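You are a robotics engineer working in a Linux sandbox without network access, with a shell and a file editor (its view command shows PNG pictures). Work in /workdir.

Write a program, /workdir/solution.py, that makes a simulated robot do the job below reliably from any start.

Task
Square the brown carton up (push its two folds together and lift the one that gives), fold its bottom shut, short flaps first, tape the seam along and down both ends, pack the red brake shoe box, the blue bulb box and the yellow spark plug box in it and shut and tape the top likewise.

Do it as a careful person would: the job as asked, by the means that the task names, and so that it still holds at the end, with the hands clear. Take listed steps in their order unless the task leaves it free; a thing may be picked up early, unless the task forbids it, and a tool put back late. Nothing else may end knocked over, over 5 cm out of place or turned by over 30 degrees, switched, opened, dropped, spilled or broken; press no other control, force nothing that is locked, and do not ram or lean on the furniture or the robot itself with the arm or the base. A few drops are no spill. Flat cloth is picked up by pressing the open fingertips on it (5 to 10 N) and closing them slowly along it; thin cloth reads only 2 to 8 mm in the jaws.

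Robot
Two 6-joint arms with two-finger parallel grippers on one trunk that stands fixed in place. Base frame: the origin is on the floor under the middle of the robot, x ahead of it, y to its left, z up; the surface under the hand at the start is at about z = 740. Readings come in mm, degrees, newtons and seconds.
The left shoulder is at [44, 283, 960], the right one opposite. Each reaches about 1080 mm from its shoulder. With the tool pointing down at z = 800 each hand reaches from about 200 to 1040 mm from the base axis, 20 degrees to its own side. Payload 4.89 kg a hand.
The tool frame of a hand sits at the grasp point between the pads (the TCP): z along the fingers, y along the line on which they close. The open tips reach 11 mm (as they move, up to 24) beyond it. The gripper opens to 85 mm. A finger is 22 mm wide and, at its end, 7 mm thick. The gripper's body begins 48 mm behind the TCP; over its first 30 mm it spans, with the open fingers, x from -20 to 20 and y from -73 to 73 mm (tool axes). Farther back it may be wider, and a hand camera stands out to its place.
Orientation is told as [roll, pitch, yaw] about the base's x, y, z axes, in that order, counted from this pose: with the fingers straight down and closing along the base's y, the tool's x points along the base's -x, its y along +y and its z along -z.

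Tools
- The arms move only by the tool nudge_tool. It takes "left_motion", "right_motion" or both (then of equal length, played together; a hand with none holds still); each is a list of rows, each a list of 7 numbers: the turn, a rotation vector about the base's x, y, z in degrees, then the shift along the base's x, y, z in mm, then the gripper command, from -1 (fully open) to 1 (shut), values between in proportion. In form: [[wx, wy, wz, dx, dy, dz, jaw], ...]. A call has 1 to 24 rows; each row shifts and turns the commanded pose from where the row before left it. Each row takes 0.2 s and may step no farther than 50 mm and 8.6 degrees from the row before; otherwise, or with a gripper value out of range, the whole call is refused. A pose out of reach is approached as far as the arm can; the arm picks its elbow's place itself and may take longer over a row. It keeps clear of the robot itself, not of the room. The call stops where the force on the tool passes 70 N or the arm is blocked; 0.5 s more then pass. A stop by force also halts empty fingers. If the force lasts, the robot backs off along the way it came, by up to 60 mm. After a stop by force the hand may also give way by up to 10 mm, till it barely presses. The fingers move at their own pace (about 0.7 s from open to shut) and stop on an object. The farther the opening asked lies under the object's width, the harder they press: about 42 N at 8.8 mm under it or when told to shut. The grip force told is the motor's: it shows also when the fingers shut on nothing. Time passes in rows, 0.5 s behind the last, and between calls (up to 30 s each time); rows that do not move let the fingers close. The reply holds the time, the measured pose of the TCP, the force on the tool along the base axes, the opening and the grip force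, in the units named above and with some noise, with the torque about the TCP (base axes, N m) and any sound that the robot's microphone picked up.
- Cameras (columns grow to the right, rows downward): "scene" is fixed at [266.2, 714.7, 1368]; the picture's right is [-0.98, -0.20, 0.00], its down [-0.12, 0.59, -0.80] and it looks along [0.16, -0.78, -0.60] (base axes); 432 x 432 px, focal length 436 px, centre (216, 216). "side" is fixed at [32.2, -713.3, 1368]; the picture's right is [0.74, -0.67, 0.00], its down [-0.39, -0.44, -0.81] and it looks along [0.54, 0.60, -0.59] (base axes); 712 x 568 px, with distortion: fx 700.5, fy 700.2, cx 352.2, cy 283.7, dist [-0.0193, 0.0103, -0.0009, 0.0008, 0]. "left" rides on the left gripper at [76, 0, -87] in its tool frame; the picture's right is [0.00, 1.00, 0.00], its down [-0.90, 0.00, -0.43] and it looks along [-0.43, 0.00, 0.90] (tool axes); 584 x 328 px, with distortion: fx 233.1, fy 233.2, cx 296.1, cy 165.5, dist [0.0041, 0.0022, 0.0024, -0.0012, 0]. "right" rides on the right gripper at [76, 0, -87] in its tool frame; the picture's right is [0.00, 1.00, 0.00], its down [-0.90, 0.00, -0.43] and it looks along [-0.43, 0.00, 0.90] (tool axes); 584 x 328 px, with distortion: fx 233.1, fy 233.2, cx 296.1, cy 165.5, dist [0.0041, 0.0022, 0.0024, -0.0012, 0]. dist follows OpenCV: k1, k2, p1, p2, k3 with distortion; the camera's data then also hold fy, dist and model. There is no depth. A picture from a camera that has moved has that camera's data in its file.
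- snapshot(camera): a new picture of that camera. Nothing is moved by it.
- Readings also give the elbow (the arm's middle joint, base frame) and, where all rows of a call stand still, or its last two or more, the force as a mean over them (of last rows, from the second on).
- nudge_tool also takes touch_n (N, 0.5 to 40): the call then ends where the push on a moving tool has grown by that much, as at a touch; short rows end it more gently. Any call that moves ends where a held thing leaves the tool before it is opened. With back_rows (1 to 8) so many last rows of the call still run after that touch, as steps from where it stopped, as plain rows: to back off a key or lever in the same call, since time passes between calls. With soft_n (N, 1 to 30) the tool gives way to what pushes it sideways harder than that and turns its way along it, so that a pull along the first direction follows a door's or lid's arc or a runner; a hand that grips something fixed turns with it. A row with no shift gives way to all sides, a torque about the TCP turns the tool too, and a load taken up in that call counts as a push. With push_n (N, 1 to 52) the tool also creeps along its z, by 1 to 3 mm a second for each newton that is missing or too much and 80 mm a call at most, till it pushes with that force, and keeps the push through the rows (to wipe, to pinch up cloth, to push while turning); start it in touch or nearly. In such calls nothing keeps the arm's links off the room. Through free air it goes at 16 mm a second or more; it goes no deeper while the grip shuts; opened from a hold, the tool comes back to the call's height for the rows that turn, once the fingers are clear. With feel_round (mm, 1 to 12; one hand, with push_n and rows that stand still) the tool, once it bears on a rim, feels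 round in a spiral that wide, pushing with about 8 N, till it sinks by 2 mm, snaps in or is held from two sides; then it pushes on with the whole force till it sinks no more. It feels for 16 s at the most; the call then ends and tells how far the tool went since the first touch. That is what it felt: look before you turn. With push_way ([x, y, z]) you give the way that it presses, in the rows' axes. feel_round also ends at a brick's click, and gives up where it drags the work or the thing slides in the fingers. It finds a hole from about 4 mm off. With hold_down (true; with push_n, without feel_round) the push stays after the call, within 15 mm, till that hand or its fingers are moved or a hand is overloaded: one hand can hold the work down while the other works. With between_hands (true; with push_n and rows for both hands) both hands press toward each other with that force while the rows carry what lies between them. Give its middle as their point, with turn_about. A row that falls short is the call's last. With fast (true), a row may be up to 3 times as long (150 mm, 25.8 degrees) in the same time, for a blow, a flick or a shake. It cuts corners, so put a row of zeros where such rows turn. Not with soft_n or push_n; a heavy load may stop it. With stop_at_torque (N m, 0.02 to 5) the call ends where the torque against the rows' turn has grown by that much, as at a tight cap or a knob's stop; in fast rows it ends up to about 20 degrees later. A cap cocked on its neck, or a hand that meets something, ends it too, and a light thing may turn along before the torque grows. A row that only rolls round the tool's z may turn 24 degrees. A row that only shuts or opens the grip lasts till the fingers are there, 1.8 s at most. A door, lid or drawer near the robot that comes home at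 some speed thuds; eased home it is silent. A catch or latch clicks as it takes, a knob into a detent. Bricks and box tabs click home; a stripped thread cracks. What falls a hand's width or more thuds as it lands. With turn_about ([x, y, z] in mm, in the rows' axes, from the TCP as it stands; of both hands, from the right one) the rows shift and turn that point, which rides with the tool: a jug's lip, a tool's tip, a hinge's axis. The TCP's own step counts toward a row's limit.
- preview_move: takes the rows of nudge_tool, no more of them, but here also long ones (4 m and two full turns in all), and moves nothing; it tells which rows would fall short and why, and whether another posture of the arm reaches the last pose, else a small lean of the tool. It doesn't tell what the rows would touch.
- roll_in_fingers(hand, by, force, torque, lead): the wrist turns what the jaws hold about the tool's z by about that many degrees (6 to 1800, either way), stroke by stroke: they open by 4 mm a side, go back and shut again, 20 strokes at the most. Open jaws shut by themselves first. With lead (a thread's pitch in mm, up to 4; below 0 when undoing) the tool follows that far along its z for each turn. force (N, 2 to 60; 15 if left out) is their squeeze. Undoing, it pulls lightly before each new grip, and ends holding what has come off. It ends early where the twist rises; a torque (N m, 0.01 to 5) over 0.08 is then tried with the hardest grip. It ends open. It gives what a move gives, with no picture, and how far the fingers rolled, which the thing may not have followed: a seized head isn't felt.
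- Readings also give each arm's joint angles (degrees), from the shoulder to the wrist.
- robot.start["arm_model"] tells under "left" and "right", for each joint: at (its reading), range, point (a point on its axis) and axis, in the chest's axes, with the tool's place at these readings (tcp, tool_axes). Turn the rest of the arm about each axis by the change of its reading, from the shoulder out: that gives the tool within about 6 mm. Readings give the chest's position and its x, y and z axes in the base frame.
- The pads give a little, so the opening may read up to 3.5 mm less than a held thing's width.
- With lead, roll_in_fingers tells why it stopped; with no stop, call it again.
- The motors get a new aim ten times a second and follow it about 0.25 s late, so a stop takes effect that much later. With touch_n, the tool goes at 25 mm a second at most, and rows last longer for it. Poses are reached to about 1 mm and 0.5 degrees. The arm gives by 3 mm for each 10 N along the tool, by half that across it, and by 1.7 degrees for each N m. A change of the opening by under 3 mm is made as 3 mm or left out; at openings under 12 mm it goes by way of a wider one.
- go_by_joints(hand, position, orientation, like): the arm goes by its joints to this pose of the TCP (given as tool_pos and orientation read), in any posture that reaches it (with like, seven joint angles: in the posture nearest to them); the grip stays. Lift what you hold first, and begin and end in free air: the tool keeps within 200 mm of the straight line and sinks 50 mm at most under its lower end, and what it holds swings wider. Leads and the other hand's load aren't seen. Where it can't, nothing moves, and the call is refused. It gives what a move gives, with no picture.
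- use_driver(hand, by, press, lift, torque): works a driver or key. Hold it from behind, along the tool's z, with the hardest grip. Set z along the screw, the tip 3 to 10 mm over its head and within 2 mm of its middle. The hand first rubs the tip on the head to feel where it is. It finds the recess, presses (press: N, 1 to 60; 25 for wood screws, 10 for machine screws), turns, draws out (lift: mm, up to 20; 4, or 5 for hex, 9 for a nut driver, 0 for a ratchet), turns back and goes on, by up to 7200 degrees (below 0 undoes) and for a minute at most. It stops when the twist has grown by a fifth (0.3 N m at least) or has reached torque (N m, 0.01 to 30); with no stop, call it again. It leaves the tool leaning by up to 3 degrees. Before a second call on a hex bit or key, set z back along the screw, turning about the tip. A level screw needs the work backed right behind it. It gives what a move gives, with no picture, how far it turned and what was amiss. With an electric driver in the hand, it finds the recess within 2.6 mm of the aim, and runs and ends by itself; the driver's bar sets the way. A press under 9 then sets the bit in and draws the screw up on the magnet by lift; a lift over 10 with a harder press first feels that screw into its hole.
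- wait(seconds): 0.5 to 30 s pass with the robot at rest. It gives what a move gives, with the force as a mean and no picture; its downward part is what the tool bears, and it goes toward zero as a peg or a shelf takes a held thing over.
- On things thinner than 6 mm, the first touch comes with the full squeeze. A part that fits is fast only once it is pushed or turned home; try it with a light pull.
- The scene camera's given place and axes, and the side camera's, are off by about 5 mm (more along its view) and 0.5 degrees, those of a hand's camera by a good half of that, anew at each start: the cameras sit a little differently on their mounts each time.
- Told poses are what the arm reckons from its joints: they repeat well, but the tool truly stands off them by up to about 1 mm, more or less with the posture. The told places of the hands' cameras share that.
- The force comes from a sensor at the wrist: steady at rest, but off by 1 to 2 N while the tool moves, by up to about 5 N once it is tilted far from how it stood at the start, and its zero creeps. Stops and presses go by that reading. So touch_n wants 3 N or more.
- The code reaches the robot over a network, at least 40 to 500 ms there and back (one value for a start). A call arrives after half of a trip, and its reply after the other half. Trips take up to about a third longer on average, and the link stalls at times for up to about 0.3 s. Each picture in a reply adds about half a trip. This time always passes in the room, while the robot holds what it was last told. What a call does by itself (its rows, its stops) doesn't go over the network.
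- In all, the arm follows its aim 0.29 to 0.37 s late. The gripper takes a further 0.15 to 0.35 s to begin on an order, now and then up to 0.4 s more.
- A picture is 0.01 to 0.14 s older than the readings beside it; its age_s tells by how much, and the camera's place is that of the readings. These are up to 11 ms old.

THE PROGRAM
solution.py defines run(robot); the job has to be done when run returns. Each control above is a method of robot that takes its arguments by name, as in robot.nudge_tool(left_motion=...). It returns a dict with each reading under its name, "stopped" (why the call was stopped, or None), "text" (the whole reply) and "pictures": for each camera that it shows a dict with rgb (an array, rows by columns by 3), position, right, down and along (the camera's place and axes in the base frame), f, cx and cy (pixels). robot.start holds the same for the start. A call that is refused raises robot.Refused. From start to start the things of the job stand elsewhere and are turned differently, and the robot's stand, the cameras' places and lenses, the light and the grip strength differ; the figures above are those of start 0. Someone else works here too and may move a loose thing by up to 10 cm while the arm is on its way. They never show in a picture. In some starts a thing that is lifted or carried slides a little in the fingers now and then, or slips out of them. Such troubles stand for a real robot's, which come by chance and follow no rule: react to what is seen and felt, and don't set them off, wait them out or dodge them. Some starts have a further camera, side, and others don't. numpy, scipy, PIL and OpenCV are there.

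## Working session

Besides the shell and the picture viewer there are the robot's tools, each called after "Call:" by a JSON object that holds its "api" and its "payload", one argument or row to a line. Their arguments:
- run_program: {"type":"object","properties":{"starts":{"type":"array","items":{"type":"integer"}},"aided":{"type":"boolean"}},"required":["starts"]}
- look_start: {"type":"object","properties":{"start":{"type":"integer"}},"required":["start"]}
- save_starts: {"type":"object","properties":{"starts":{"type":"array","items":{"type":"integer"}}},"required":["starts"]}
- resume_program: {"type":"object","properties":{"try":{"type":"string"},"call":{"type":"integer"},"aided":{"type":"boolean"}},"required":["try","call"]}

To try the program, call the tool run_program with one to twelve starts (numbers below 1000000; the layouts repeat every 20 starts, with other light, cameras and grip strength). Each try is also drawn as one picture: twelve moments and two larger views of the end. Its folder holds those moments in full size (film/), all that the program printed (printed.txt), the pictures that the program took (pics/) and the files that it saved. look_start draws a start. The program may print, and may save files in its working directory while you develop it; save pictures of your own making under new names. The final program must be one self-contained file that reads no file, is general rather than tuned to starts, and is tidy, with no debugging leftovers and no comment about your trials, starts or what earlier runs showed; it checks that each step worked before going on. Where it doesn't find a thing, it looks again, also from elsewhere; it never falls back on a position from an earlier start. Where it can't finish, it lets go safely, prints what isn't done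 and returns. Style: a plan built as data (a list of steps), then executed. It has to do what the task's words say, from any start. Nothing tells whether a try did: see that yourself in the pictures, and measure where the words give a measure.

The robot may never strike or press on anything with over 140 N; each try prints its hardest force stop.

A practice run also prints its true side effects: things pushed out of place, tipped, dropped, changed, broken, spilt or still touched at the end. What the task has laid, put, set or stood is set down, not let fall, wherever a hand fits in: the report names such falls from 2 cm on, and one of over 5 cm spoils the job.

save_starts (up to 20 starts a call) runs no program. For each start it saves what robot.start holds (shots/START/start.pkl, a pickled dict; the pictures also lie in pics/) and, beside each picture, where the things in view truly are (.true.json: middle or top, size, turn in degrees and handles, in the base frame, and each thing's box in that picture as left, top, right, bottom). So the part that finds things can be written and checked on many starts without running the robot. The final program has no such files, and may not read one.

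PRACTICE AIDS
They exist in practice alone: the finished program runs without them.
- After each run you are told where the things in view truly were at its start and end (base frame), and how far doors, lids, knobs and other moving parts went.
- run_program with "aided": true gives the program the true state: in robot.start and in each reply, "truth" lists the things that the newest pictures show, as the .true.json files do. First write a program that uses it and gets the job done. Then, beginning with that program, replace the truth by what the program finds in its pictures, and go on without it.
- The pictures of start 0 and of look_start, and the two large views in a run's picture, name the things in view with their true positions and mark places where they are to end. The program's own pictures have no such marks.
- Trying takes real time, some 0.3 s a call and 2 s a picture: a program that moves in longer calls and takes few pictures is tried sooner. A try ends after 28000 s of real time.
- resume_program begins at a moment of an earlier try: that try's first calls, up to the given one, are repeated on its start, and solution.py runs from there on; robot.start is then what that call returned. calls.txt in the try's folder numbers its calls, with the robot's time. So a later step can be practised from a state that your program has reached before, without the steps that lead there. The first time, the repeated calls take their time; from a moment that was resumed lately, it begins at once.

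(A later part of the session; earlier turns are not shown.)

```bash
cd /workdir; cat dev/core.py dev/motion.py
```

```text
import itertools

import cv2
import numpy as np
from scipy import ndimage, optimize, stats
from scipy.spatial.transform import Rotation

X, Y, Z = np.eye(3)
HANDS = ('left', 'right')
OTHER = {'left': 'right', 'right': 'left'}
TABLE = 740.0


# ---------------------------------------------------------------- geometry

def vec(*v):
    return np.array(v, float)


def unit(v):
    v = np.asarray(v, float)
    return v / np.linalg.norm(v, axis=-1, keepdims=True)


def sind(a):
    return np.sin(np.radians(a))


def cosd(a):
    return np.cos(np.radians(a))


def wrap(a, mid=0.0, period=360.0):
    return (a - mid + period / 2) % period - period / 2 + mid


def heading(a):
    return vec(cosd(a), sind(a), 0)


def cross(a, b):
    return a[..., [1, 2, 0]] * b[..., [2, 0, 1]] - a[..., [2, 0, 1]] * b[..., [1, 2, 0]]


def rot(axis, degrees):
    x, y, z = unit(axis)
    K = np.array([[0, -z, y], [z, 0, -x], [-y, x, 0]])
    return np.eye(3) + sind(degrees) * K + (1 - cosd(degrees)) * K @ K


def pose(p=(0, 0, 0), R=np.eye(3)):
    T = np.eye(4)
    T[:3, :3], T[:3, 3] = R, p
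    return T


def flat_pose(x, y, yaw, z=TABLE):
    """A level pose, or an array of them."""
    T = np.tile(np.eye(4), np.shape(yaw) + (1, 1))
    T[..., 0, 0] = T[..., 1, 1] = cosd(yaw)
    T[..., 1, 0], T[..., 0, 1] = sind(yaw), -sind(yaw)
    T[..., 0, 3], T[..., 1, 3], T[..., 2, 3] = x, y, z
    return T


def aim(p, z, x):
    """The pose at p with its z along z and its x as near as can be to x."""
    z = unit(z)
    x = unit(x - z * (x @ z))
    return pose(p, np.column_stack([x, cross(z, x), z]))


def shifted(T, d):
    return pose(T[:3, 3] + d, T[:3, :3])


def place(T, points):
    """Points given in the frame T (or in each of an array of frames), in the outer frame."""
    points = np.asarray(points, float)
    return points @ np.swapaxes(T[..., :3, :3], -1, -2) + (T[..., None, :3, 3] if T.ndim > 2 else T[:3, 3])


def inv(T):
    return np.linalg.inv(T)


def turn_between(A, B):
    return Rotation.from_matrix(B[:3, :3] @ A[:3, :3].T).as_rotvec(degrees=True)


def blend(A, B, t):
    R = Rotation.from_rotvec(turn_between(A, B) * t, degrees=True).as_matrix()
    return pose(A[:3, 3] + (B[:3, 3] - A[:3, 3]) * t, R @ A[:3, :3])


def apart(A, B):
    """Distance in mm and angle in degrees between two poses."""
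    return np.linalg.norm(A[:3, 3] - B[:3, 3]), np.linalg.norm(turn_between(A, B))


def yaw_of(T):
    return np.degrees(np.arctan2(T[..., 1, 0], T[..., 0, 0]))


def slide(A, B, t):
    """The level pose a fraction t of the way from A to B, which may be arrays of poses."""
    x, y = np.moveaxis((A + t * (B - A))[..., :2, 3], -1, 0)
    return flat_pose(x, y, yaw_of(A) + t * wrap(yaw_of(B) - yaw_of(A)))


# ---------------------------------------------------------------- the arms

SHOULDER = vec(60, -420, 960)
UPPER_ARM, FOREARM, SIDE_STEP, WRIST, HAND = 425.0, 392.0, 134.0, 100.0, 242.0
JOINT_RANGE = np.array([[-160, 160], [-88, 105], [14, 161], [-60, 266], [16, 150], [-170, 170]], float)
MIRROR = np.diag([1.0, -1.0, 1.0, 1.0])


def joints_for(hand, T):
    """Joint angles (elbow up) for an array of tool poses; nan where out of reach."""
    T = MIRROR @ T @ MIRROR if hand == 'left' else np.asarray(T)
    x, z = T[..., :3, 0], T[..., :3, 2]
    w = T[..., :3, 3] - HAND * z - SHOULDER
    with np.errstate(invalid='ignore', divide='ignore'):
        q1 = np.arctan2(w[..., 1], w[..., 0]) - np.arcsin(SIDE_STEP / np.hypot(w[..., 0], w[..., 1]))
        out = np.stack([np.cos(q1), np.sin(q1), 0 * q1], -1)
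        side = cross(Z, out)
        q5 = np.arccos((z * side).sum(-1))
        d = unit(cross(z, side))
        far, high = ((w - WRIST * d) * out).sum(-1), (w - WRIST * d)[..., 2]
        q3 = np.arccos((far ** 2 + high ** 2 - UPPER_ARM ** 2 - FOREARM ** 2) / (2 * UPPER_ARM * FOREARM))
        q2 = np.arctan2(far, high) - np.arctan2(FOREARM * np.sin(q3), UPPER_ARM + FOREARM * np.cos(q3))
        q4 = q2 + q3 + np.arctan2(d[..., 2], (d * out).sum(-1))
        q6 = np.arctan2((cross(x, d) * z).sum(-1), -(d * x).sum(-1))
    return wrap(np.degrees(np.stack([q1, q2, q3, q4, q5, q6], -1)), JOINT_RANGE.mean(1))


def skeleton(hand, q):
    """The tool poses and the link spheres (centres, radii) for an array of joint angles."""
    q1, q2, q3, q4, q5, q6 = np.radians(q).T[:, :, None]
    out = np.cos(q1) * X + np.sin(q1) * Y
    side = cross(Z, out)
    elbow = SHOULDER + UPPER_ARM * (np.sin(q2) * out + np.cos(q2) * Z)
    wrist = elbow + FOREARM * (np.sin(q2 + q3) * out + np.cos(q2 + q3) * Z)
    d = np.cos(q2 + q3 - q4) * out - np.sin(q2 + q3 - q4) * Z
    z = np.cos(q5) * side + np.sin(q5) * cross(side, d)
    x = -np.cos(q6) * d - np.sin(q6) * cross(z, d)
    knee = wrist + SIDE_STEP * side
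    hub = knee + WRIST * d
    T = np.tile(np.eye(4), (len(q), 1, 1))
    T[:, :3] = np.stack([x, cross(z, x), z, hub + HAND * z], -1)
    foot = SHOULDER + 0 * out
    links = [(foot - 100 * Z, foot + 20 * Z, 66, 2), (foot + 138 * side, elbow + 138 * side, 62, 7),
             (elbow + 175 * side + (foot - elbow) / 28, elbow, 72, 1),
             (elbow + 70 * side, elbow + 20 * side, 60, 2), (elbow + 7 * side, wrist + 7 * side, 46, 8),
             (wrist - 8 * side, knee, 43, 4), (knee - 18 * d, hub, 43, 3), (hub - 16 * z, hub + 135 * z, 43, 5)]
    centres = np.stack([a + (b - a) * t for a, b, _, n in links for t in np.linspace(0, 1, n)], 1)
    radii = np.concatenate([[r] * n for _, _, r, n in links])
    if hand == 'left':
        return MIRROR @ T @ MIRROR, centres * vec(1, -1, 1), radii
    return T, centres, radii


def tip_length(width):
    """How far the fingertips reach beyond the TCP at an opening."""
    return np.sqrt(56.8 ** 2 - (width / 2 - 5.44) ** 2) - 32.2


def hand_spheres(width):
    """Rows of x, y, z, radius in the tool frame: palm, camera, cable box, knuckles and fingers."""
    tip = tip_length(width)
    side = [(24, -82, 22), (45 + width / 9, -74, 20), (width / 2 + 17, tip - 52, 18),
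            (width / 2 + 5, tip - 28, 11), (width / 2 + 4, tip - 9, 9)]
    return np.array([(0, 0, -68, 22), (86, 0, -98, 20), (54, 0, -114, 15), (-42, 0, -101, 25)]
                    + [(0, s * y, z, r) for y, z, r in side for s in (-1, 1)], float)


class Block:
    """A box-shaped obstacle: the pose of its middle and its half sizes."""

    def __init__(self, T, half):
        self.T, self.half = T, np.asarray(half, float)

    def distance(self, points):
        d = np.abs((points - self.T[:3, 3]) @ self.T[:3, :3]) - self.half
        return np.linalg.norm(np.maximum(d, 0), axis=-1) + np.minimum(d.max(-1), 0)


TRUNK = {'plate': Block(pose((25, 0, 700)), (140, 572, 97)),
         'mast': Block(pose((-87, 0, 1150)), (32, 32, 360)),
         'head': Block(pose((-40, 0, 1520)), (60, 125, 60))}


def arm_spheres(hand, q, extra):
    """Link spheres followed by the spheres `extra`, which ride on the tool."""
    T, centres, radii = skeleton(hand, q)
    return np.concatenate([centres, place(T, extra[:, :3])], 1), np.concatenate([radii, extra[:, 3]])


def gap(a, b):
    """The least gap between two sets of spheres, for each moment."""
    squares = (a[0] ** 2).sum(-1)[:, :, None] + (b[0] ** 2).sum(-1)[:, None] - 2 * a[0] @ b[0].transpose(0, 2, 1)
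    return (np.sqrt(np.abs(squares)) - a[1][:, None] - b[1]).min((1, 2))


def clearances(hand, q, extra, blocks):
    """For each row of joint angles, the room in mm to each block, to the arm itself and to the joints' stops."""
    centres, radii = arm_spheres(hand, q, extra)
    room = {name: (b.distance(centres[:, 3:]) - radii[3:]).min(1) for name, b in {**TRUNK, **blocks}.items()}

    def part(first, last=None):
        return centres[:, first:last], radii[first:last]

    room['itself'] = np.minimum(gap(part(0, 8), part(20)), gap(part(10, 20), part(30))) + 12
    room['upper arm'] = gap(part(0, 8), part(30, 46)) - 22
    room['joints'] = 8 * np.minimum(q - JOINT_RANGE[:, 0], JOINT_RANGE[:, 1] - q).min(1)
    room['reach'] = (UPPER_ARM + FOREARM) * (cosd(JOINT_RANGE[2, 0] / 2) - cosd(q[:, 2] / 2))
    return {name: np.nan_to_num(r, nan=-999.0) for name, r in room.items()}


def least_room(tasks, blocks):
    """`tasks` gives for one hand or both an array of poses [choice, moment] and the spheres that ride on the
    tool. Returns the least clearance of each choice; the joints have to get from each moment to the next."""
    rooms, bodies = [], []
    for hand, (poses, extra) in tasks.items():
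        q = np.unwrap(joints_for(hand, poses), period=360, axis=-2).reshape(-1, 6)
        rooms += clearances(hand, q, extra, blocks).values()
        bodies.append(arm_spheres(hand, q, extra))
    if len(bodies) == 2:
        rooms.append(np.nan_to_num(gap(*bodies), nan=-999.0))
    return np.min(rooms, 0).reshape(poses.shape[:-2]).min(-1)


# ---------------------------------------------------------------- moving

class Trouble(Exception):
    """A step did not work out."""


JOINT_SWEEP = vec(1.6, 1.6, 1.2, 0.8, 0.8, 0.5)
DOWN = np.diag([-1.0, 1.0, -1.0])
SHUT, WIDE, FINGER = 0.0, 85.0, 22.0
NO_LOAD = np.zeros((0, 4))
REST = {'left': pose((400, 330, 1150), DOWN), 'right': pose((400, -520, 1150), DOWN)}


class Arms:
    """The two arms: their commanded poses, their readings, and moves that keep clear of the known things."""

    def __init__(self, robot):
        self.robot, self.read = robot, dict(robot.start)
        self.aim = {h: self.pose(h) for h in HANDS}
        self.jaw = {h: SHUT if self.read[h + '_finger_force'] > 10 else min(self.width(h), WIDE) for h in HANDS}
        self.load = {h: NO_LOAD for h in HANDS}
        self.blocks = {'table': Block(pose((700, 0, TABLE - 100)), (540, 1200, 100))}
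        self.random = np.random.default_rng(0)
        self.sounds, self.holding_down = '', set()

    def note(self, reply):
        self.read.update(reply)
        self.sounds += str(reply.get('heard') or '')

    def pose(self, hand):
        R = Rotation.from_euler('xyz', self.read[hand + '_orientation'], degrees=True).as_matrix()
        return pose(self.read[hand + '_tool_pos'], R @ DOWN)

    def force(self, hand):
        return np.array(self.read[hand + '_wrist_force'], float)

    def width(self, hand):
        return self.read[hand + '_grip_width']

    def wait(self, seconds=0.5):
        self.note(self.robot.wait(seconds=seconds))

    def run(self, paths, step=45.0, turn=8.0, **options):
        """Play the hands' lists of poses together. False if the robot stopped early."""
        paths = {h: [p] if np.ndim(p) == 2 else list(p) for h, p in paths.items()}
        at, moments = {h: self.aim[h] for h in paths}, []
        self.holding_down -= set(paths)
        for goals in zip(*paths.values()):
            goals = dict(zip(paths, goals))
            n = int(max(np.ceil(np.max(np.divide(apart(at[h], goals[h]), (step, turn))) - 1e-6) for h in paths))
            n = max(n, 1)
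            moments += [{h: blend(at[h], goals[h], (i + 1) / n) for h in paths} for i in range(n)]
            at = goals
        while moments:
            rows = {h: [] for h in paths}
            for moment in moments[:24]:
                for h, T in moment.items():
                    row = [*turn_between(self.aim[h], T), *(T - self.aim[h])[:3, 3], 1 - 2 * self.jaw[h] / WIDE]
                    rows[h].append([float(x) for x in row])
                    self.aim[h] = T
            self.note(self.robot.nudge_tool(**{h + '_motion': r for h, r in rows.items()}, **options))
            if 'out of reach' in self.read['text']:
                self.read['stopped'] = self.read['stopped'] or 'a pose was out of reach'
            stopped = self.read['stopped']
            if not stopped:
                moments = moments[24:]
                continue
            self.aim = {h: self.pose(h) for h in HANDS}
            if 'held thing' not in stopped or any(len(self.load[h]) for h in paths):
                return False
            # Empty fingers have merely parted from what they were pushing: go on from here.
            done = np.argmin([sum(sum(apart(self.aim[h], m[h])) for h in paths) for m in moments[:24]])
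            return self.run({h: [m[h] for m in moments[done:]] for h in paths}, step, turn, **options)
        return True

    def move(self, paths, **options):
        if not self.run(paths, **options):
            raise Trouble('a move was stopped: ' + self.read['stopped'])

    def shift(self, hand, d, **options):
        self.move({hand: shifted(self.aim[hand], d)}, **options)

    def touch(self, hand, goal, newtons=4.0, step=4.0):
        """Go toward a pose till something is felt. Returns the distance that was left to go."""
        self.run({hand: goal}, step=step, touch_n=newtons)
        return apart(self.aim[hand], goal)[0]

    def hold_down(self, hand, newtons):
        """Press straight down, and keep pressing till the hand is moved again."""
        self.move({hand: [self.aim[hand]] * 8}, push_n=newtons, push_way=[0, 0, -1], hold_down=True)
        self.aim[hand] = self.pose(hand)
        self.holding_down.add(hand)

    def grip(self, hand, width):
        self.jaw[hand] = width
        self.move({hand: self.aim[hand]})

    def spheres(self, hand):
        return np.vstack([hand_spheres(min(max(self.jaw[hand], self.width(hand)), WIDE)), self.load[hand]])

    def between_arms(self, hand, q):
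        """The gap between one arm at these joint angles and the other where it is."""
        other = OTHER[hand]
        still = arm_spheres(other, joints_for(other, self.aim[other][None]), self.spheres(other))
        return np.nan_to_num(gap(arm_spheres(hand, q, self.spheres(hand)), still), nan=999.0)

    def room(self, hand, q):
        return np.array([*clearances(hand, q, self.spheres(hand), self.blocks).values(), self.between_arms(hand, q)])

    def easiest(self, hand, choices):
        """The index of the list of poses with room enough whose first is the least way off."""
        choices = np.array(choices)
        room = least_room({hand: (choices, self.spheres(hand))}, self.blocks)
        if OTHER[hand] in self.holding_down:
            room = np.minimum(room, self.between_arms(hand, joints_for(hand, choices[:, 0])) - 12)
        way = np.abs(joints_for(hand, choices[:, 0]) - joints_for(hand, self.aim[hand][None])) @ JOINT_SWEEP
        if room.max() < 0:
            raise Trouble('the %s hand cannot get there' % hand)
        return int(np.nanargmax(10 * np.minimum(room, 40) - way))

    def lift(self, hand, height):
        """Lift a hand till all of it is above a height, or as far as its arm has room."""
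        spheres = self.spheres(hand)
        lacking = height - (place(self.aim[hand], spheres[:, :3])[:, 2] - spheres[:, 3]).min()
        poses = np.array([shifted(self.aim[hand], up * Z) for up in np.linspace(0, max(lacking, 0), 20)])
        q = joints_for(hand, poses)
        room = np.array([*clearances(hand, q, spheres, {'shelf': self.blocks['shelf']}).values(),
                         self.between_arms(hand, q)])
        free = np.cumprod((room >= np.minimum(room[:, :1] - 2, 10)).all(0)).sum()
        self.touch(hand, poses[free - 1], 20, 5)

    def go(self, goals):
        """Take the hands to their poses one after the other; an arm that is in the way goes to rest first."""
        def free(hand):
            return self.between_arms(hand, joints_for(hand, goals[hand][None]))[0]

        for hand in sorted(goals, key=free, reverse=True):
            if free(hand) < 12 and OTHER[hand] not in self.holding_down:
                self.travel(OTHER[hand], REST[OTHER[hand]])
            self.travel(hand, goals[hand])

    def travel(self, hand, goal):
        """Take a hand to a pose along a way that keeps clear of everything known."""
        ends = joints_for(hand, np.array([self.aim[hand], goal]))
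        if not (np.abs(ends[1] - JOINT_RANGE.mean(1)) <= np.ptp(JOINT_RANGE, axis=1) / 2).all():
            raise Trouble('a pose is out of reach of the %s hand' % hand)
        at_ends = self.room(hand, ends) - 4

        def line(a, b, fine):
            return np.linspace(a, b, int(np.abs((b - a) * JOINT_SWEEP).max() / fine) + 2)

        def free(a, b):
            q = line(a, b, 3.0)
            away = np.abs(q[:, None] - ends).max(-1).T
            need = np.minimum(margin, (at_ends[:, :, None] + margin / 38 * away).min(1))
            return (self.room(hand, q) >= need).all()

        for margin in (30, 14, 6):
            way = self.find_way(hand, ends, free)
            if way:
                break
        else:
            raise Trouble('no free way for the %s hand' % hand)
        for a, b in zip(way, way[1:]):
            self.move({hand: self.thin(skeleton(hand, line(a, b, 1.0))[0]) + [goal] * 2 * (b is way[-1])})
        # Rows are steps from a commanded pose, so what the arm stands off in free air is taken out here.
        if np.max(np.divide(apart(self.pose(hand), goal), (1.0, 0.4))) > 1:
            self.aim[hand] = self.pose(hand)
            self.move({hand: [goal] * 2})

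    def find_way(self, hand, ends, free):
        """Corners of a free way in joint space: straight, over the top, or by two growing trees."""
        start, goal = ends
        lifted = [joints_for(hand, np.array([shifted(T, up * Z) for T in skeleton(hand, ends)[0]]))
                  for up in (70, 150, 250)]
        ways = [[start, goal]] + [[start, *q[part], goal] for q in lifted if not np.isnan(q).any()
                                  for part in ([0], [1], [0, 1])]
        for way in ways:
            if all(free(a, b) for a, b in zip(way, way[1:])):
                return way
        trees = [[[start]], [[goal]]]
        for i in range(900):
            grown, other = trees[i % 2], trees[1 - i % 2]
            target = start + (goal - start) * self.random.random() + self.random.normal(0, 20 + i / 40, 6)
            branch = min(grown, key=lambda b: np.linalg.norm(b[-1] - target))
            tip = branch[-1] + (target - branch[-1]) * min(1, 25 / np.linalg.norm(target - branch[-1]))
            if not free(branch[-1], tip):
                continue
            grown.append(branch + [tip])
            nearest = min(other, key=lambda b: np.linalg.norm(b[-1] - tip))
            if free(nearest[-1], tip):
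                way = (grown[-1] + nearest[::-1])[::-1 if i % 2 else 1]
                short = [0]
                while short[-1] < len(way) - 1:
                    k = short[-1]
                    short.append(next(j for j in range(len(way) - 1, k, -1) if j == k + 1 or free(way[k], way[j])))
                return [way[k] for k in short]
        return None

    @staticmethod
    def thin(poses):
        """As few of these closely spaced poses as one row each allows."""
        kept = [poses[0]]
        for T, following in zip(poses[1:], poses[2:]):
            distance, angle = apart(kept[-1], following)
            if distance > 44 or angle > 7.9:
                kept.append(T)
        return kept[1:] + [poses[-1]]
```

```bash
cd /workdir; cat dev/job.py
```

```text
# ---------------------------------------------------------------- the job

ROLLER_PUSH, HOLDING_PUSH = 7.0, 24.0
CLEAR_HEIGHT = TABLE + 215
TRIES = 4


def survey_views(hand):
    side, y = (1, 130) if hand == 'left' else (-1, -440)
    return [view(vec(380, y, 1270), (350, y, TABLE), -X),
            view(vec(520, y - side * 40, 1200), (480, y - side * 160, TABLE), side * Y),
            view(vec(440, y - side * 110, 1200), (500, y - side * 40, TABLE), -side * Y),
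            view(vec(420, y, 1270), (760, y, TABLE), -X)]


class Job(Arms):
    """The steps of the plan. Each raises Trouble where it did not work out, and may then be tried again."""

    def __init__(self, robot):
        super().__init__(robot)
        self.blocks['shelf'] = Block(pose((890, 0, 1475)), (200, 1000, 100))
        self.mounts, self.tints = {h: np.eye(4) for h in HANDS}, {}
        self.carton, self.gun, self.boxes = Carton(), Gun(), {hue: Box(hue) for hue in BOX_SIZES}
        self.held = {}
        self.turning = self.closing = self.way = None

    def attempt(self, step, *details):
        """Run a step once. Returns what went wrong, or None."""
        try:
            step(self, *details)
        except (Trouble, self.robot.Refused) as trouble:
            return str(trouble)
        return None

    def do(self, name, step, *details):
        """Run a step till it works, letting go after each failure. False if it never does."""
        for _ in range(TRIES):
            trouble = self.attempt(step, *details)
            if trouble is None:
                return True
            print('Could not %s: %s.' % (name, trouble))
            if all(self.attempt(Job.let_go) for _ in range(2)):
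                return False
        return False

    def let_go(self):
        """Ease off whatever the hands press on, lift them clear, and put back what they hold."""
        self.wait()
        self.aim = {h: self.pose(h) for h in HANDS}
        pressing = [h for h in HANDS if np.linalg.norm(self.force(h)) > 12 and h not in self.holding_down]
        if len(pressing) == 2:
            self.run({h: shifted(self.aim[h], -15 * Z) for h in HANDS}, step=3, touch_n=4)
        if pressing:
            self.run({h: shifted(self.aim[h], 22 * unit(self.force(h))) for h in pressing}, step=5)
        for hand in sorted(HANDS, key=lambda h: h not in self.held):
            thing = self.held.get(hand)
            if thing and self.width(hand) < thing.width - 5:
                thing.place = flat_pose(*(self.aim[hand] @ inv(thing.hold))[:2, 3], yaw_of(thing.place))
                self.forget(thing)
            self.lift(hand, max(CLEAR_HEIGHT, TABLE + self.carton.corners()[:, 2].max() + 20))
            if hand in self.held:
                self.put_back(thing)

    def rest(self):
        self.go(REST)

    # ------------------------------------------------------------ looking

    def snapshot(self, hand):
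        return {**self.robot.snapshot(camera=hand)['pictures'][hand], 'hidden': self.in_front(hand)}

    def in_front(self, hand):
        """The hand and what it holds hide a part of its camera's picture."""
        parts, thing = hand_parts(self.width(hand)), self.held.get(hand)
        if thing:
            parts += [place(inv(thing.body @ thing.hold), points) for _, points in thing.parts]
        return [place(self.pose(hand), points) for points in parts]

    def look(self, hands):
        return [Picture(self.snapshot(h), self.tints[h], self.mounts[h]) for h in hands]

    def survey(self):
        """Look over the table from several sides, check the cameras against each other, and find the things."""
        shots = {h: [] for h in HANDS}
        for views in zip(*map(survey_views, HANDS)):
            self.go(dict(zip(HANDS, views)))
            for h in HANDS:
                shots[h].append(self.snapshot(h))
        self.tints = {h: table_colour(np.vstack([shot['rgb'] for shot in shots[h]])) for h in HANDS}
        pictures = [Picture(shot, self.tints[h], self.mounts[h]) for h in HANDS for shot in shots[h]]
        calibrate(pictures, list(self.mounts.values()))
        for thing in (self.carton, self.gun, *self.boxes.values()):
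            if not thing.spot(pictures):
                self.search(thing)
            self.blocks[thing.name] = thing
        self.carton.tell_sides(pictures)
        ground = self.blocks['ground'] = Ground(pictures, self.carton, self.gun)
        self.blocks['shelf'] = Block(pose((ground.back - 100, 0, 1475)), (200, 1000, 100))
        leaflet = Thing('leaflet', LEAFLET, 'white', (1e4, 3e5), 0.3, 90)
        if leaflet.spot(pictures):
            self.blocks['leaflet'] = Block(leaflet.place @ LEAFLET_FOOT @ pose((10, 0, 149)), (10, 210, 149))

    def search(self, thing):
        """Look for a thing all over the table with the free hands."""
        for hand in [h for h in HANDS if h not in [*self.held, *self.holding_down]]:
            pictures = []
            for T in survey_views(hand):
                self.go({hand: T})
                pictures += self.look([hand])
            if thing.spot(pictures, within=np.inf):
                return
        raise Trouble('the %s was not found' % thing.name)

    def close_in(self, thing, hovers, shapes=None):
        """Take hands to their poses over a thing and look at it from there; follow it if it has been moved."""
        for _ in range(4):
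            goals, before = hovers(), thing.place
            self.go(goals)
            if not thing.spot(self.look(HANDS if thing is self.carton else goals), shapes=shapes):
                self.search(thing)
            elif np.max(np.divide(apart(before, thing.place), (8, 4))) < 1:
                return
        raise Trouble('the %s does not stay put' % thing.name)

    def over(self, hand, frame, height):
        """A pose for a picture from over a frame, with the hand turned as suits the arm."""
        views = [[view(place(frame, (x, y, height)), frame[:3, 3], heading(a))]
                 for x, y in ((0, 0), (-70, 0), (70, 0), (0, 70), (0, -70)) for a in range(0, 360, 45)]
        return views[self.easiest(hand, views)][0]

    def clutter(self):
        return {name: block for name, block in self.blocks.items() if block is not self.carton}

    # ------------------------------------------------------------ handling

    def reach(self, goals, newtons=7.0):
        """Go through these poses, expecting to feel less than that force."""
        if not self.run(goals, step=5, touch_n=newtons):
            raise Trouble('something was in the way')

    def squeeze(self, hands, goals, axis):
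        """Take two hands toward each other; the force that each of them then feels."""
        self.wait()
        before = [self.force(h) for h in hands]
        self.move(by_hand(hands, goals), step=5)
        return [abs((self.force(h) - f) @ axis) for h, f in zip(hands, before)]

    def take(self, thing):
        hand = thing.hand

        def grip(at):
            return at @ thing.body @ thing.grip

        def hover():
            twins = thing.twins(thing.place)
            thing.place = twins[self.easiest(hand, [[backed(grip(T), 100)] for T in twins])]
            self.jaw[hand] = thing.opening
            return {hand: backed(grip(thing.place), 100)}

        self.close_in(thing, hover)
        self.move({hand: backed(grip(thing.place), 45)})
        if self.touch(hand, grip(thing.place), 9, 5) > 6:
            raise Trouble('something was in the way')
        # In a light grip it swings to the better hold by its own weight.
        self.grip(hand, thing.squeeze if apart(thing.grip, thing.best_hold)[1] < 1 else thing.width - 3)
        if abs(self.width(hand) - thing.width) > 5:
            self.grip(hand, thing.opening)
            raise Trouble('the %s was not caught' % thing.name)
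        thing.hold = pose((inv(thing.place @ thing.body) @ self.aim[hand])[:3, 3], thing.best_hold[:3, :3])
        thing.home = thing.place if thing.home is None else thing.home
        self.held[hand], self.load[hand] = self.blocks.pop(thing.name), riding(thing.spheres, thing.hold)
        self.move({hand: thing.way_up()[1:4]}, step=15)
        if self.jaw[hand] != thing.squeeze:
            self.grip(hand, thing.squeeze)
        self.move({hand: thing.way_up()[4:]}, step=15)
        self.check_hold(thing)

    def check_hold(self, thing):
        if abs(self.width(thing.hand) - thing.width) > 5:
            raise Trouble('the %s has slipped out of the fingers' % thing.name)
        if thing is self.gun:
            hold = seen_hold(self.look([thing.hand])[0], self.pose(thing.hand))
            error = place(hold @ inv(thing.hold), ROLLER) - ROLLER
            if np.max(np.divide(apart(hold, GUN_HOLD), (45, 35))) < 1 and np.linalg.norm(error / (12, 1, 6)) > 1:
                thing.hold = hold

    def forget(self, thing):
        """The thing is no longer in the hand."""
        self.load[thing.hand], self.blocks[thing.name] = NO_LOAD, self.held.pop(thing.hand)

    def set_down(self, thing, goal, opening):
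        """Lower a held thing till it rests, at about this pose of the tool, and open the fingers."""
        self.touch(thing.hand, shifted(goal, -12 * Z), 3.5, 3)
        if abs(self.width(thing.hand) - thing.width) > 5:
            raise Trouble('the %s has slipped out of the fingers' % thing.name)
        self.forget(thing)
        self.grip(thing.hand, opening)

    def put_back(self, thing):
        """Lay a thing where it was taken from; if it has turned in the fingers, the table turns it back."""
        hand, thing.place = thing.hand, thing.home
        self.go({hand: thing.way_up()[-1]})
        self.check_hold(thing)
        self.move({hand: [shifted(T, 10 * Z) for T in thing.way_up()[::-1]]}, step=15)
        self.set_down(thing, thing.way_up()[0], thing.opening)
        self.move({hand: backed(self.aim[hand], 100)}, step=20)
        thing.spot(self.look([hand]))
        thing.home = None

    # ------------------------------------------------------------ the carton

    def square(self):
        """Push the two folds together, lift the one that gives, and bend it over till the creases have set."""
        carton, ground = self.carton, self.blocks['ground']
        goal, mirrored = squaring_place(carton.place, ground, self.clutter())
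        hands = HANDS[::-1] if mirrored else HANDS
        low, rising = hands

        def hands_at(angles):
            return lifting_hands(carton.place, goal, angles, mirrored)

        def spread(up):
            return by_hand(hands, [shifted(beside_fold(T, ground), up * Z) for T in hands_at([FLAT])[0]])

        self.jaw = {low: 60.0, rising: 50.0}
        self.close_in(carton, lambda: spread(60))
        self.move(spread(35))
        self.reach(spread(0))
        self.move(by_hand(hands, hands_at([FLAT]) @ pose((OVERLAP + 6) * X)), step=10)
        if min(self.squeeze(hands, hands_at([FLAT]), carton.place[:3, 0])) < 15:
            raise Trouble('the folds were not caught')
        self.move(by_hand(hands, hands_at([*np.arange(6, 61, 2), *np.arange(62, 95, 1.5)])))
        away = shifted(backed(self.aim[low], 60), -25 * goal[:3, 0])
        self.move({low: [away, shifted(away, 200 * Z)]})
        self.move({rising: hands_at(np.arange(95, 138, 2))[:, 1]})
        self.wait(3.5)
        self.move({rising: hands_at(np.arange(134, 100, -4))[:, 1]})
        self.shift(rising, 15 * goal[:3, 0] + 20 * Z, step=5)
        self.shift(rising, 50 * goal[:3, 0] + 60 * Z, step=15)
        self.turning = carton.place = goal @ pose((8, 0, 0), rot(Z, 180 * mirrored))
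        carton.reshape(90, 90 if mirrored else -90, carton.folds)
        self.closing = closing_place(self.turning, ground, self.clutter())

    def well_placed(self):
        """Whether the carton stands at its place, or near it with room enough."""
        off = np.max(np.divide(apart(self.carton.place, self.closing), (6, 2.5)))
        tests = closing_tests(self.blocks['ground'], self.clutter())
        return off < 1 or off < 8 and min(test(self.carton.place[None])[0] for test in tests) > 2

    def stand(self, end):
        """Turn the carton, a quarter at a time, till it stands at its place with this end up."""
        carton = self.carton

        def best_tilt(start, goal, roll, quarter):
            tilts = np.arange(-45, 46, 15) - quarter / 2
            rooms = [carrying_room(start, goal[None], roll, quarter, t, carton.folds, self.clutter())[0] for t in tilts]
            return max(zip(np.minimum(rooms, ENOUGH) - np.abs(tilts + quarter / 2) / 10, tilts))

        for _ in range(6):
            to_go = wrap(ROLL_WITH_END_UP[end] - carton.roll)
            if not to_go and self.well_placed():
                return
            plans = []
            for quarters in ([[-90, -90], [90, 90]] if abs(to_go) > 90 else [[to_go]]):
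                for rolls in (quarters, quarters + [0], [0] + quarters, [0] + quarters + [0]):
                    for between in (self.turning, self.closing):
                        stops = [carton.place] + [between] * (len(rolls) - 1) + [self.closing]
                        legs = [(a, b, carton.roll + sum(rolls[:i]), q)
                                for i, (a, b, q) in enumerate(zip(stops, stops[1:], rolls))]
                        rooms, tilts = zip(*[best_tilt(*leg) for leg in legs])
                        plans.append((min(*rooms, 15) - 3 * len(legs), stops[1], rolls[0], tilts[0]))
            self.carry(*max(plans, key=lambda plan: plan[0])[1:])
        raise Trouble('the carton does not stand at its place')

    def carry(self, goal, quarter, tilt):
        """Clamp the carton by its end walls, roll it by `quarter` on its way to the goal, and set it down."""
        carton = self.carton
        before, after = (middle_height(carton.roll + q, carton.folds) for q in (0, quarter))
        self.jaw = {h: 70.0 for h in HANDS}
        self.close_in(carton, lambda: by_hand(HANDS, carton.place @ clamp_hover(before, tilt)))
        self.move(by_hand(HANDS, carton.place @ clamp_hands(before, tilt, 15)), step=15)
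        forces = self.squeeze(HANDS, carton.place @ clamp_hands(before, tilt, -8), carton.place[:3, 0])
        if min(forces) < 10:
            raise Trouble('the carton was not caught')
        self.move(by_hand(HANDS, carrying_hands(carton.place, goal, carton.roll, quarter, tilt, carton.folds,
                                                np.linspace(0, 1, 16))), step=20)
        clamped = min(abs(self.force(h) @ goal[:3, 0]) for h in HANDS) > 10
        shapes = [(90, wrap(carton.roll + q), carton.folds) for q in ([quarter] if clamped else [quarter, 0])]
        carton.place = goal
        carton.reshape(*shapes[0])
        self.move(by_hand(HANDS, [goal @ clamp_hands(after, tilt + quarter, g) for g in (-8, 5)]), step=4)
        self.move(by_hand(HANDS, goal @ clamp_hover(after, tilt + quarter)), step=20)
        if not carton.spot(self.look(HANDS), shapes=shapes):
            raise Trouble('the carton is not where it was set down')

    def fold(self, end, kind):
        """Fold two facing flaps in, and hold them till their creases have set."""
        carton, rest = self.carton, RESTS_AT[end, kind]
        self.stand(end)
        hands = folding_hands(carton.place, end, kind, self.clutter())
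        first, second = hands

        def hands_at(angles, gap_mm=0.0, up=0.0, which=HANDS):
            poses = by_hand(hands, [carton.rim(end) @ pose(up * Z) @ flap_hands(kind, a, gap_mm) for a in angles])
            return {h: poses[h] for h in which}

        def push(which, start, stop):
            if not start:
                self.move(hands_at([0], 20, 30, which))
                self.reach(hands_at([0], 20, 0, which))
            self.reach(hands_at(np.linspace(start, stop, 12), which=which), 25)

        self.jaw = {h: 50.0 for h in HANDS}
        self.close_in(carton, lambda: {h: T[0] for h, T in hands_at([0], 20, 60).items()})
        if (end, kind) == (TOP, LONG_FLAPS):
            # The short flaps stand proud here, and a long flap would jam against their edges.
            self.jaw[second] = WIDE
            self.move({second: [carton.rim(end) @ keeping_hand(up) for up in (125, 50)]}, step=25)
            self.reach({second: carton.rim(end) @ keeping_hand(-10)}, 12)
            push([first], 0, COVERING)
            self.move({second: carton.rim(end) @ keeping_hand(125)}, step=25)
            self.jaw[second] = 50.0
            self.move(hands_at([0], 20, 60, [second]))
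            push([second], 0, COVERING)
            push(hands, COVERING, PUSHED_TO[end, kind])
        else:
            push(hands, 0, PUSHED_TO[end, kind])
        self.wait(5)
        self.move(hands_at(np.linspace(PUSHED_TO[end, kind], rest - 30, 9)), step=20)
        self.move(hands_at([rest - 30], 10, 80))
        carton.reshape(*carton.folded((end, kind), rest))
        shapes = [carton.shape] + [carton.folded((end, kind, side), 0) for side in (0, 1)]
        if not carton.spot(self.look(HANDS), shapes=shapes) or carton.folds[end, kind].min() < rest:
            raise Trouble('a flap is not folded in')

    # ------------------------------------------------------------ the tape

    def hold_flaps(self, rim, hold, angles):
        """Press both long flaps shut, and the carton on the table, with two fingertips of the left hand."""
        for angle in angles:
            T, self.jaw['left'] = holding_hand(*hold, angle)
            self.move({'left': rim @ T}, step=10)
        self.hold_down('left', HOLDING_PUSH)
        if apart(self.aim['left'], rim @ T)[0] > 12:
            raise Trouble('the flaps are not under the fingers')

    def roll(self, rim, start, stop, way, lean):
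        """Press the roller on and roll it along with an even push; yields each place that it gets to."""
        def roller(point, depth):
            return rim @ gun_at(*(point + depth * vec(*way)), lean) @ self.gun.hold

        def lacking():
            return ROLLER_PUSH + (self.force('right') - unloaded) @ rim[:3, :3] @ vec(way[0], 0, way[1])

        self.move({'right': roller(start, -16)}, step=20)
        self.wait()
        unloaded, opening, self.sounds = self.force('right'), self.width('right'), ''
        depth = 24 - self.touch('right', roller(start, 24), 3.5, 3)
        if depth > 22:
            raise Trouble('the roller did not meet the carton')
        self.move({'right': roller(start, depth)})
        give = 1.0 if way[0] else 0.33
        for _ in range(6):
            if abs(lacking()) > 1.2 and self.width('right') < opening + 0.5:
                depth += give * np.clip(lacking(), -4, 4)
                self.move({'right': roller(start, depth)})
        for point in np.linspace(start, stop, int(np.linalg.norm(np.subtract(stop, start)) / 20) + 2)[1:]:
            self.move({'right': roller(point, depth)}, step=6)
            depth += np.clip(lacking() / 7, -1.5, 1.5)
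            if np.linalg.norm(point - start) > 45 + 45 * self.sounds.count('rip'):
                self.move({'right': roller(point, -14)}, step=6)
                raise Trouble('no tape is heard coming off the roll')
            yield point + depth * vec(*way)

    def tape(self, end):
        """Lay one strip up the first end, along the seam and down the second end."""
        carton, gun = self.carton, self.gun

        def guide(stops):
            self.move({'right': [rim @ gun_at(*stop) @ gun.hold for stop in stops]}, step=15, turn=5)
            self.check_hold(gun)

        self.stand(end)
        sprung, shut = carton.maybe = carton.folded((end, LONG_FLAPS), RESTS_AT[end, LONG_FLAPS]), carton.folded(end, 90)
        self.jaw['left'] = WIDE
        self.close_in(carton, lambda: {'left': carton.rim(end) @ shifted(holding_hand(*FIRST_HOLD, 45)[0], 60 * Z)})
        self.hold_flaps(carton.rim(end), FIRST_HOLD, (45, 55, 64, 73, 82, 91))
        self.close_in(carton, lambda: {'right': self.over('right', carton.rim(end), 280)}, [shut])
        carton.reshape(*sprung)
        rim = carton.rim(end)
        self.take(gun)
        self.travel('right', rim @ gun_at(*GUN_ARRIVES) @ gun.hold)
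        self.check_hold(gun)
        if apart(gun.hold, GUN_HOLD)[1] > 8:
            raise Trouble('the gun has turned in the fingers')
        list(self.roll(rim, *FIRST_END))
        guide(ROUND_FIRST_EDGE)
        seam = self.roll(rim, *SEAM)
        next(along for along, _ in seam if along > FIRST_HOLD_UNTIL - 5)
        carton.reshape(*shut)
        self.shift('left', 25 * Z, step=10)
        self.move({'left': shifted(backed(self.aim['left'], 120), -60 * rim[:3, 1])})
        next(along for along, _ in seam if along > SECOND_HOLD_FROM - 5)
        T, self.jaw['left'] = holding_hand(*SECOND_HOLD)
        self.travel('left', rim @ shifted(T, 50 * Z))
        self.hold_flaps(rim, SECOND_HOLD, [90])
        rim = shifted(rim, (list(seam)[-1][1] - ON_SEAM) * Z)
        guide(ROUND_SECOND_EDGE)
        list(self.roll(rim, *SECOND_END))
        guide(GUN_LEAVES)
        self.shift('left', 60 * Z, step=15)
        self.put_back(gun)
        self.check_tape(end)

    def check_tape(self, end):
        """Look at the seam from over both ends."""
        carton = self.carton
        hands = folding_hands(carton.place, end, SHORT_FLAPS, self.clutter())
        self.jaw = {h: WIDE for h in HANDS}
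        self.go(by_hand(hands, carton.rim(end) @ pose(60 * Z) @ flap_hands(SHORT_FLAPS, 0, 20)))
        pictures = self.look(HANDS)
        if not carton.spot(pictures, shapes=[carton.shape]) or min(carton.tape_seen(end, pictures)) < 0.7:
            raise Trouble('the tape does not cover the seam and both ends')
        carton.maybe = []

    # ------------------------------------------------------------ the boxes

    def pack(self, hue):
        box, carton = self.boxes[hue], self.carton

        def hands():
            return carton.place @ packing_hands(hue, box.size, self.way)

        def inside():
            return carton.distance(box.place[:3, 3] + 30 * Z) < -15

        def seen_inside():
            self.go({'left': hands()[0]})
            return box.spot(self.look(['left']), 100, [(2 * CARD, side) for side in (False, True)]) and inside()

        if self.way is None:
            self.way = max(range(4), key=lambda way: packing_room(carton.place[None], way, self.clutter()))
        if not (inside() and seen_inside()):
            self.take(box)
            self.close_in(carton, lambda: {'left': hands()[0]})
            self.check_hold(box)
            above, between_flaps, over, down = hands()
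            self.reach({'left': [between_flaps, over, shifted(down, 16 * Z)]}, 10)
            self.set_down(box, down, box.width + 8)
            self.move({'left': [over, between_flaps, above]}, step=20)
            body = carton.place @ packed_pose(hue, box.size, self.way)
            box.place = flat_pose(*body[:2, 3], yaw_of(body))
            if not seen_inside():
                raise Trouble('the %s is not in the carton' % box.name)
        del self.blocks[box.name]


PLAN = [('look over the table', Job.survey),
        ('square the carton up', Job.square),
        ('stand it bottom up', Job.stand, BOTTOM),
        ('fold the short bottom flaps', Job.fold, BOTTOM, SHORT_FLAPS),
        ('fold the long bottom flaps', Job.fold, BOTTOM, LONG_FLAPS),
        ('tape the bottom', Job.tape, BOTTOM),
        ('stand it upright', Job.stand, TOP),
        ('pack the red brake shoe box', Job.pack, 'red'),
        ('pack the blue bulb box', Job.pack, 'blue'),
        ('pack the yellow spark plug box', Job.pack, 'yellow'),
        ('fold the short top flaps', Job.fold, TOP, SHORT_FLAPS),
        ('fold the long top flaps', Job.fold, TOP, LONG_FLAPS),
        ('tape the top', Job.tape, TOP),
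        ('take the hands away', Job.rest)]


def run(robot):
    job = Job(robot)
    for number, entry in enumerate(PLAN):
        if not job.do(*entry):
            print('Not done: %s.' % '; '.join(name for name, *_ in PLAN[number:-1]))
            job.attempt(Job.rest)
            return
    print('The carton is packed, shut and taped.')
```

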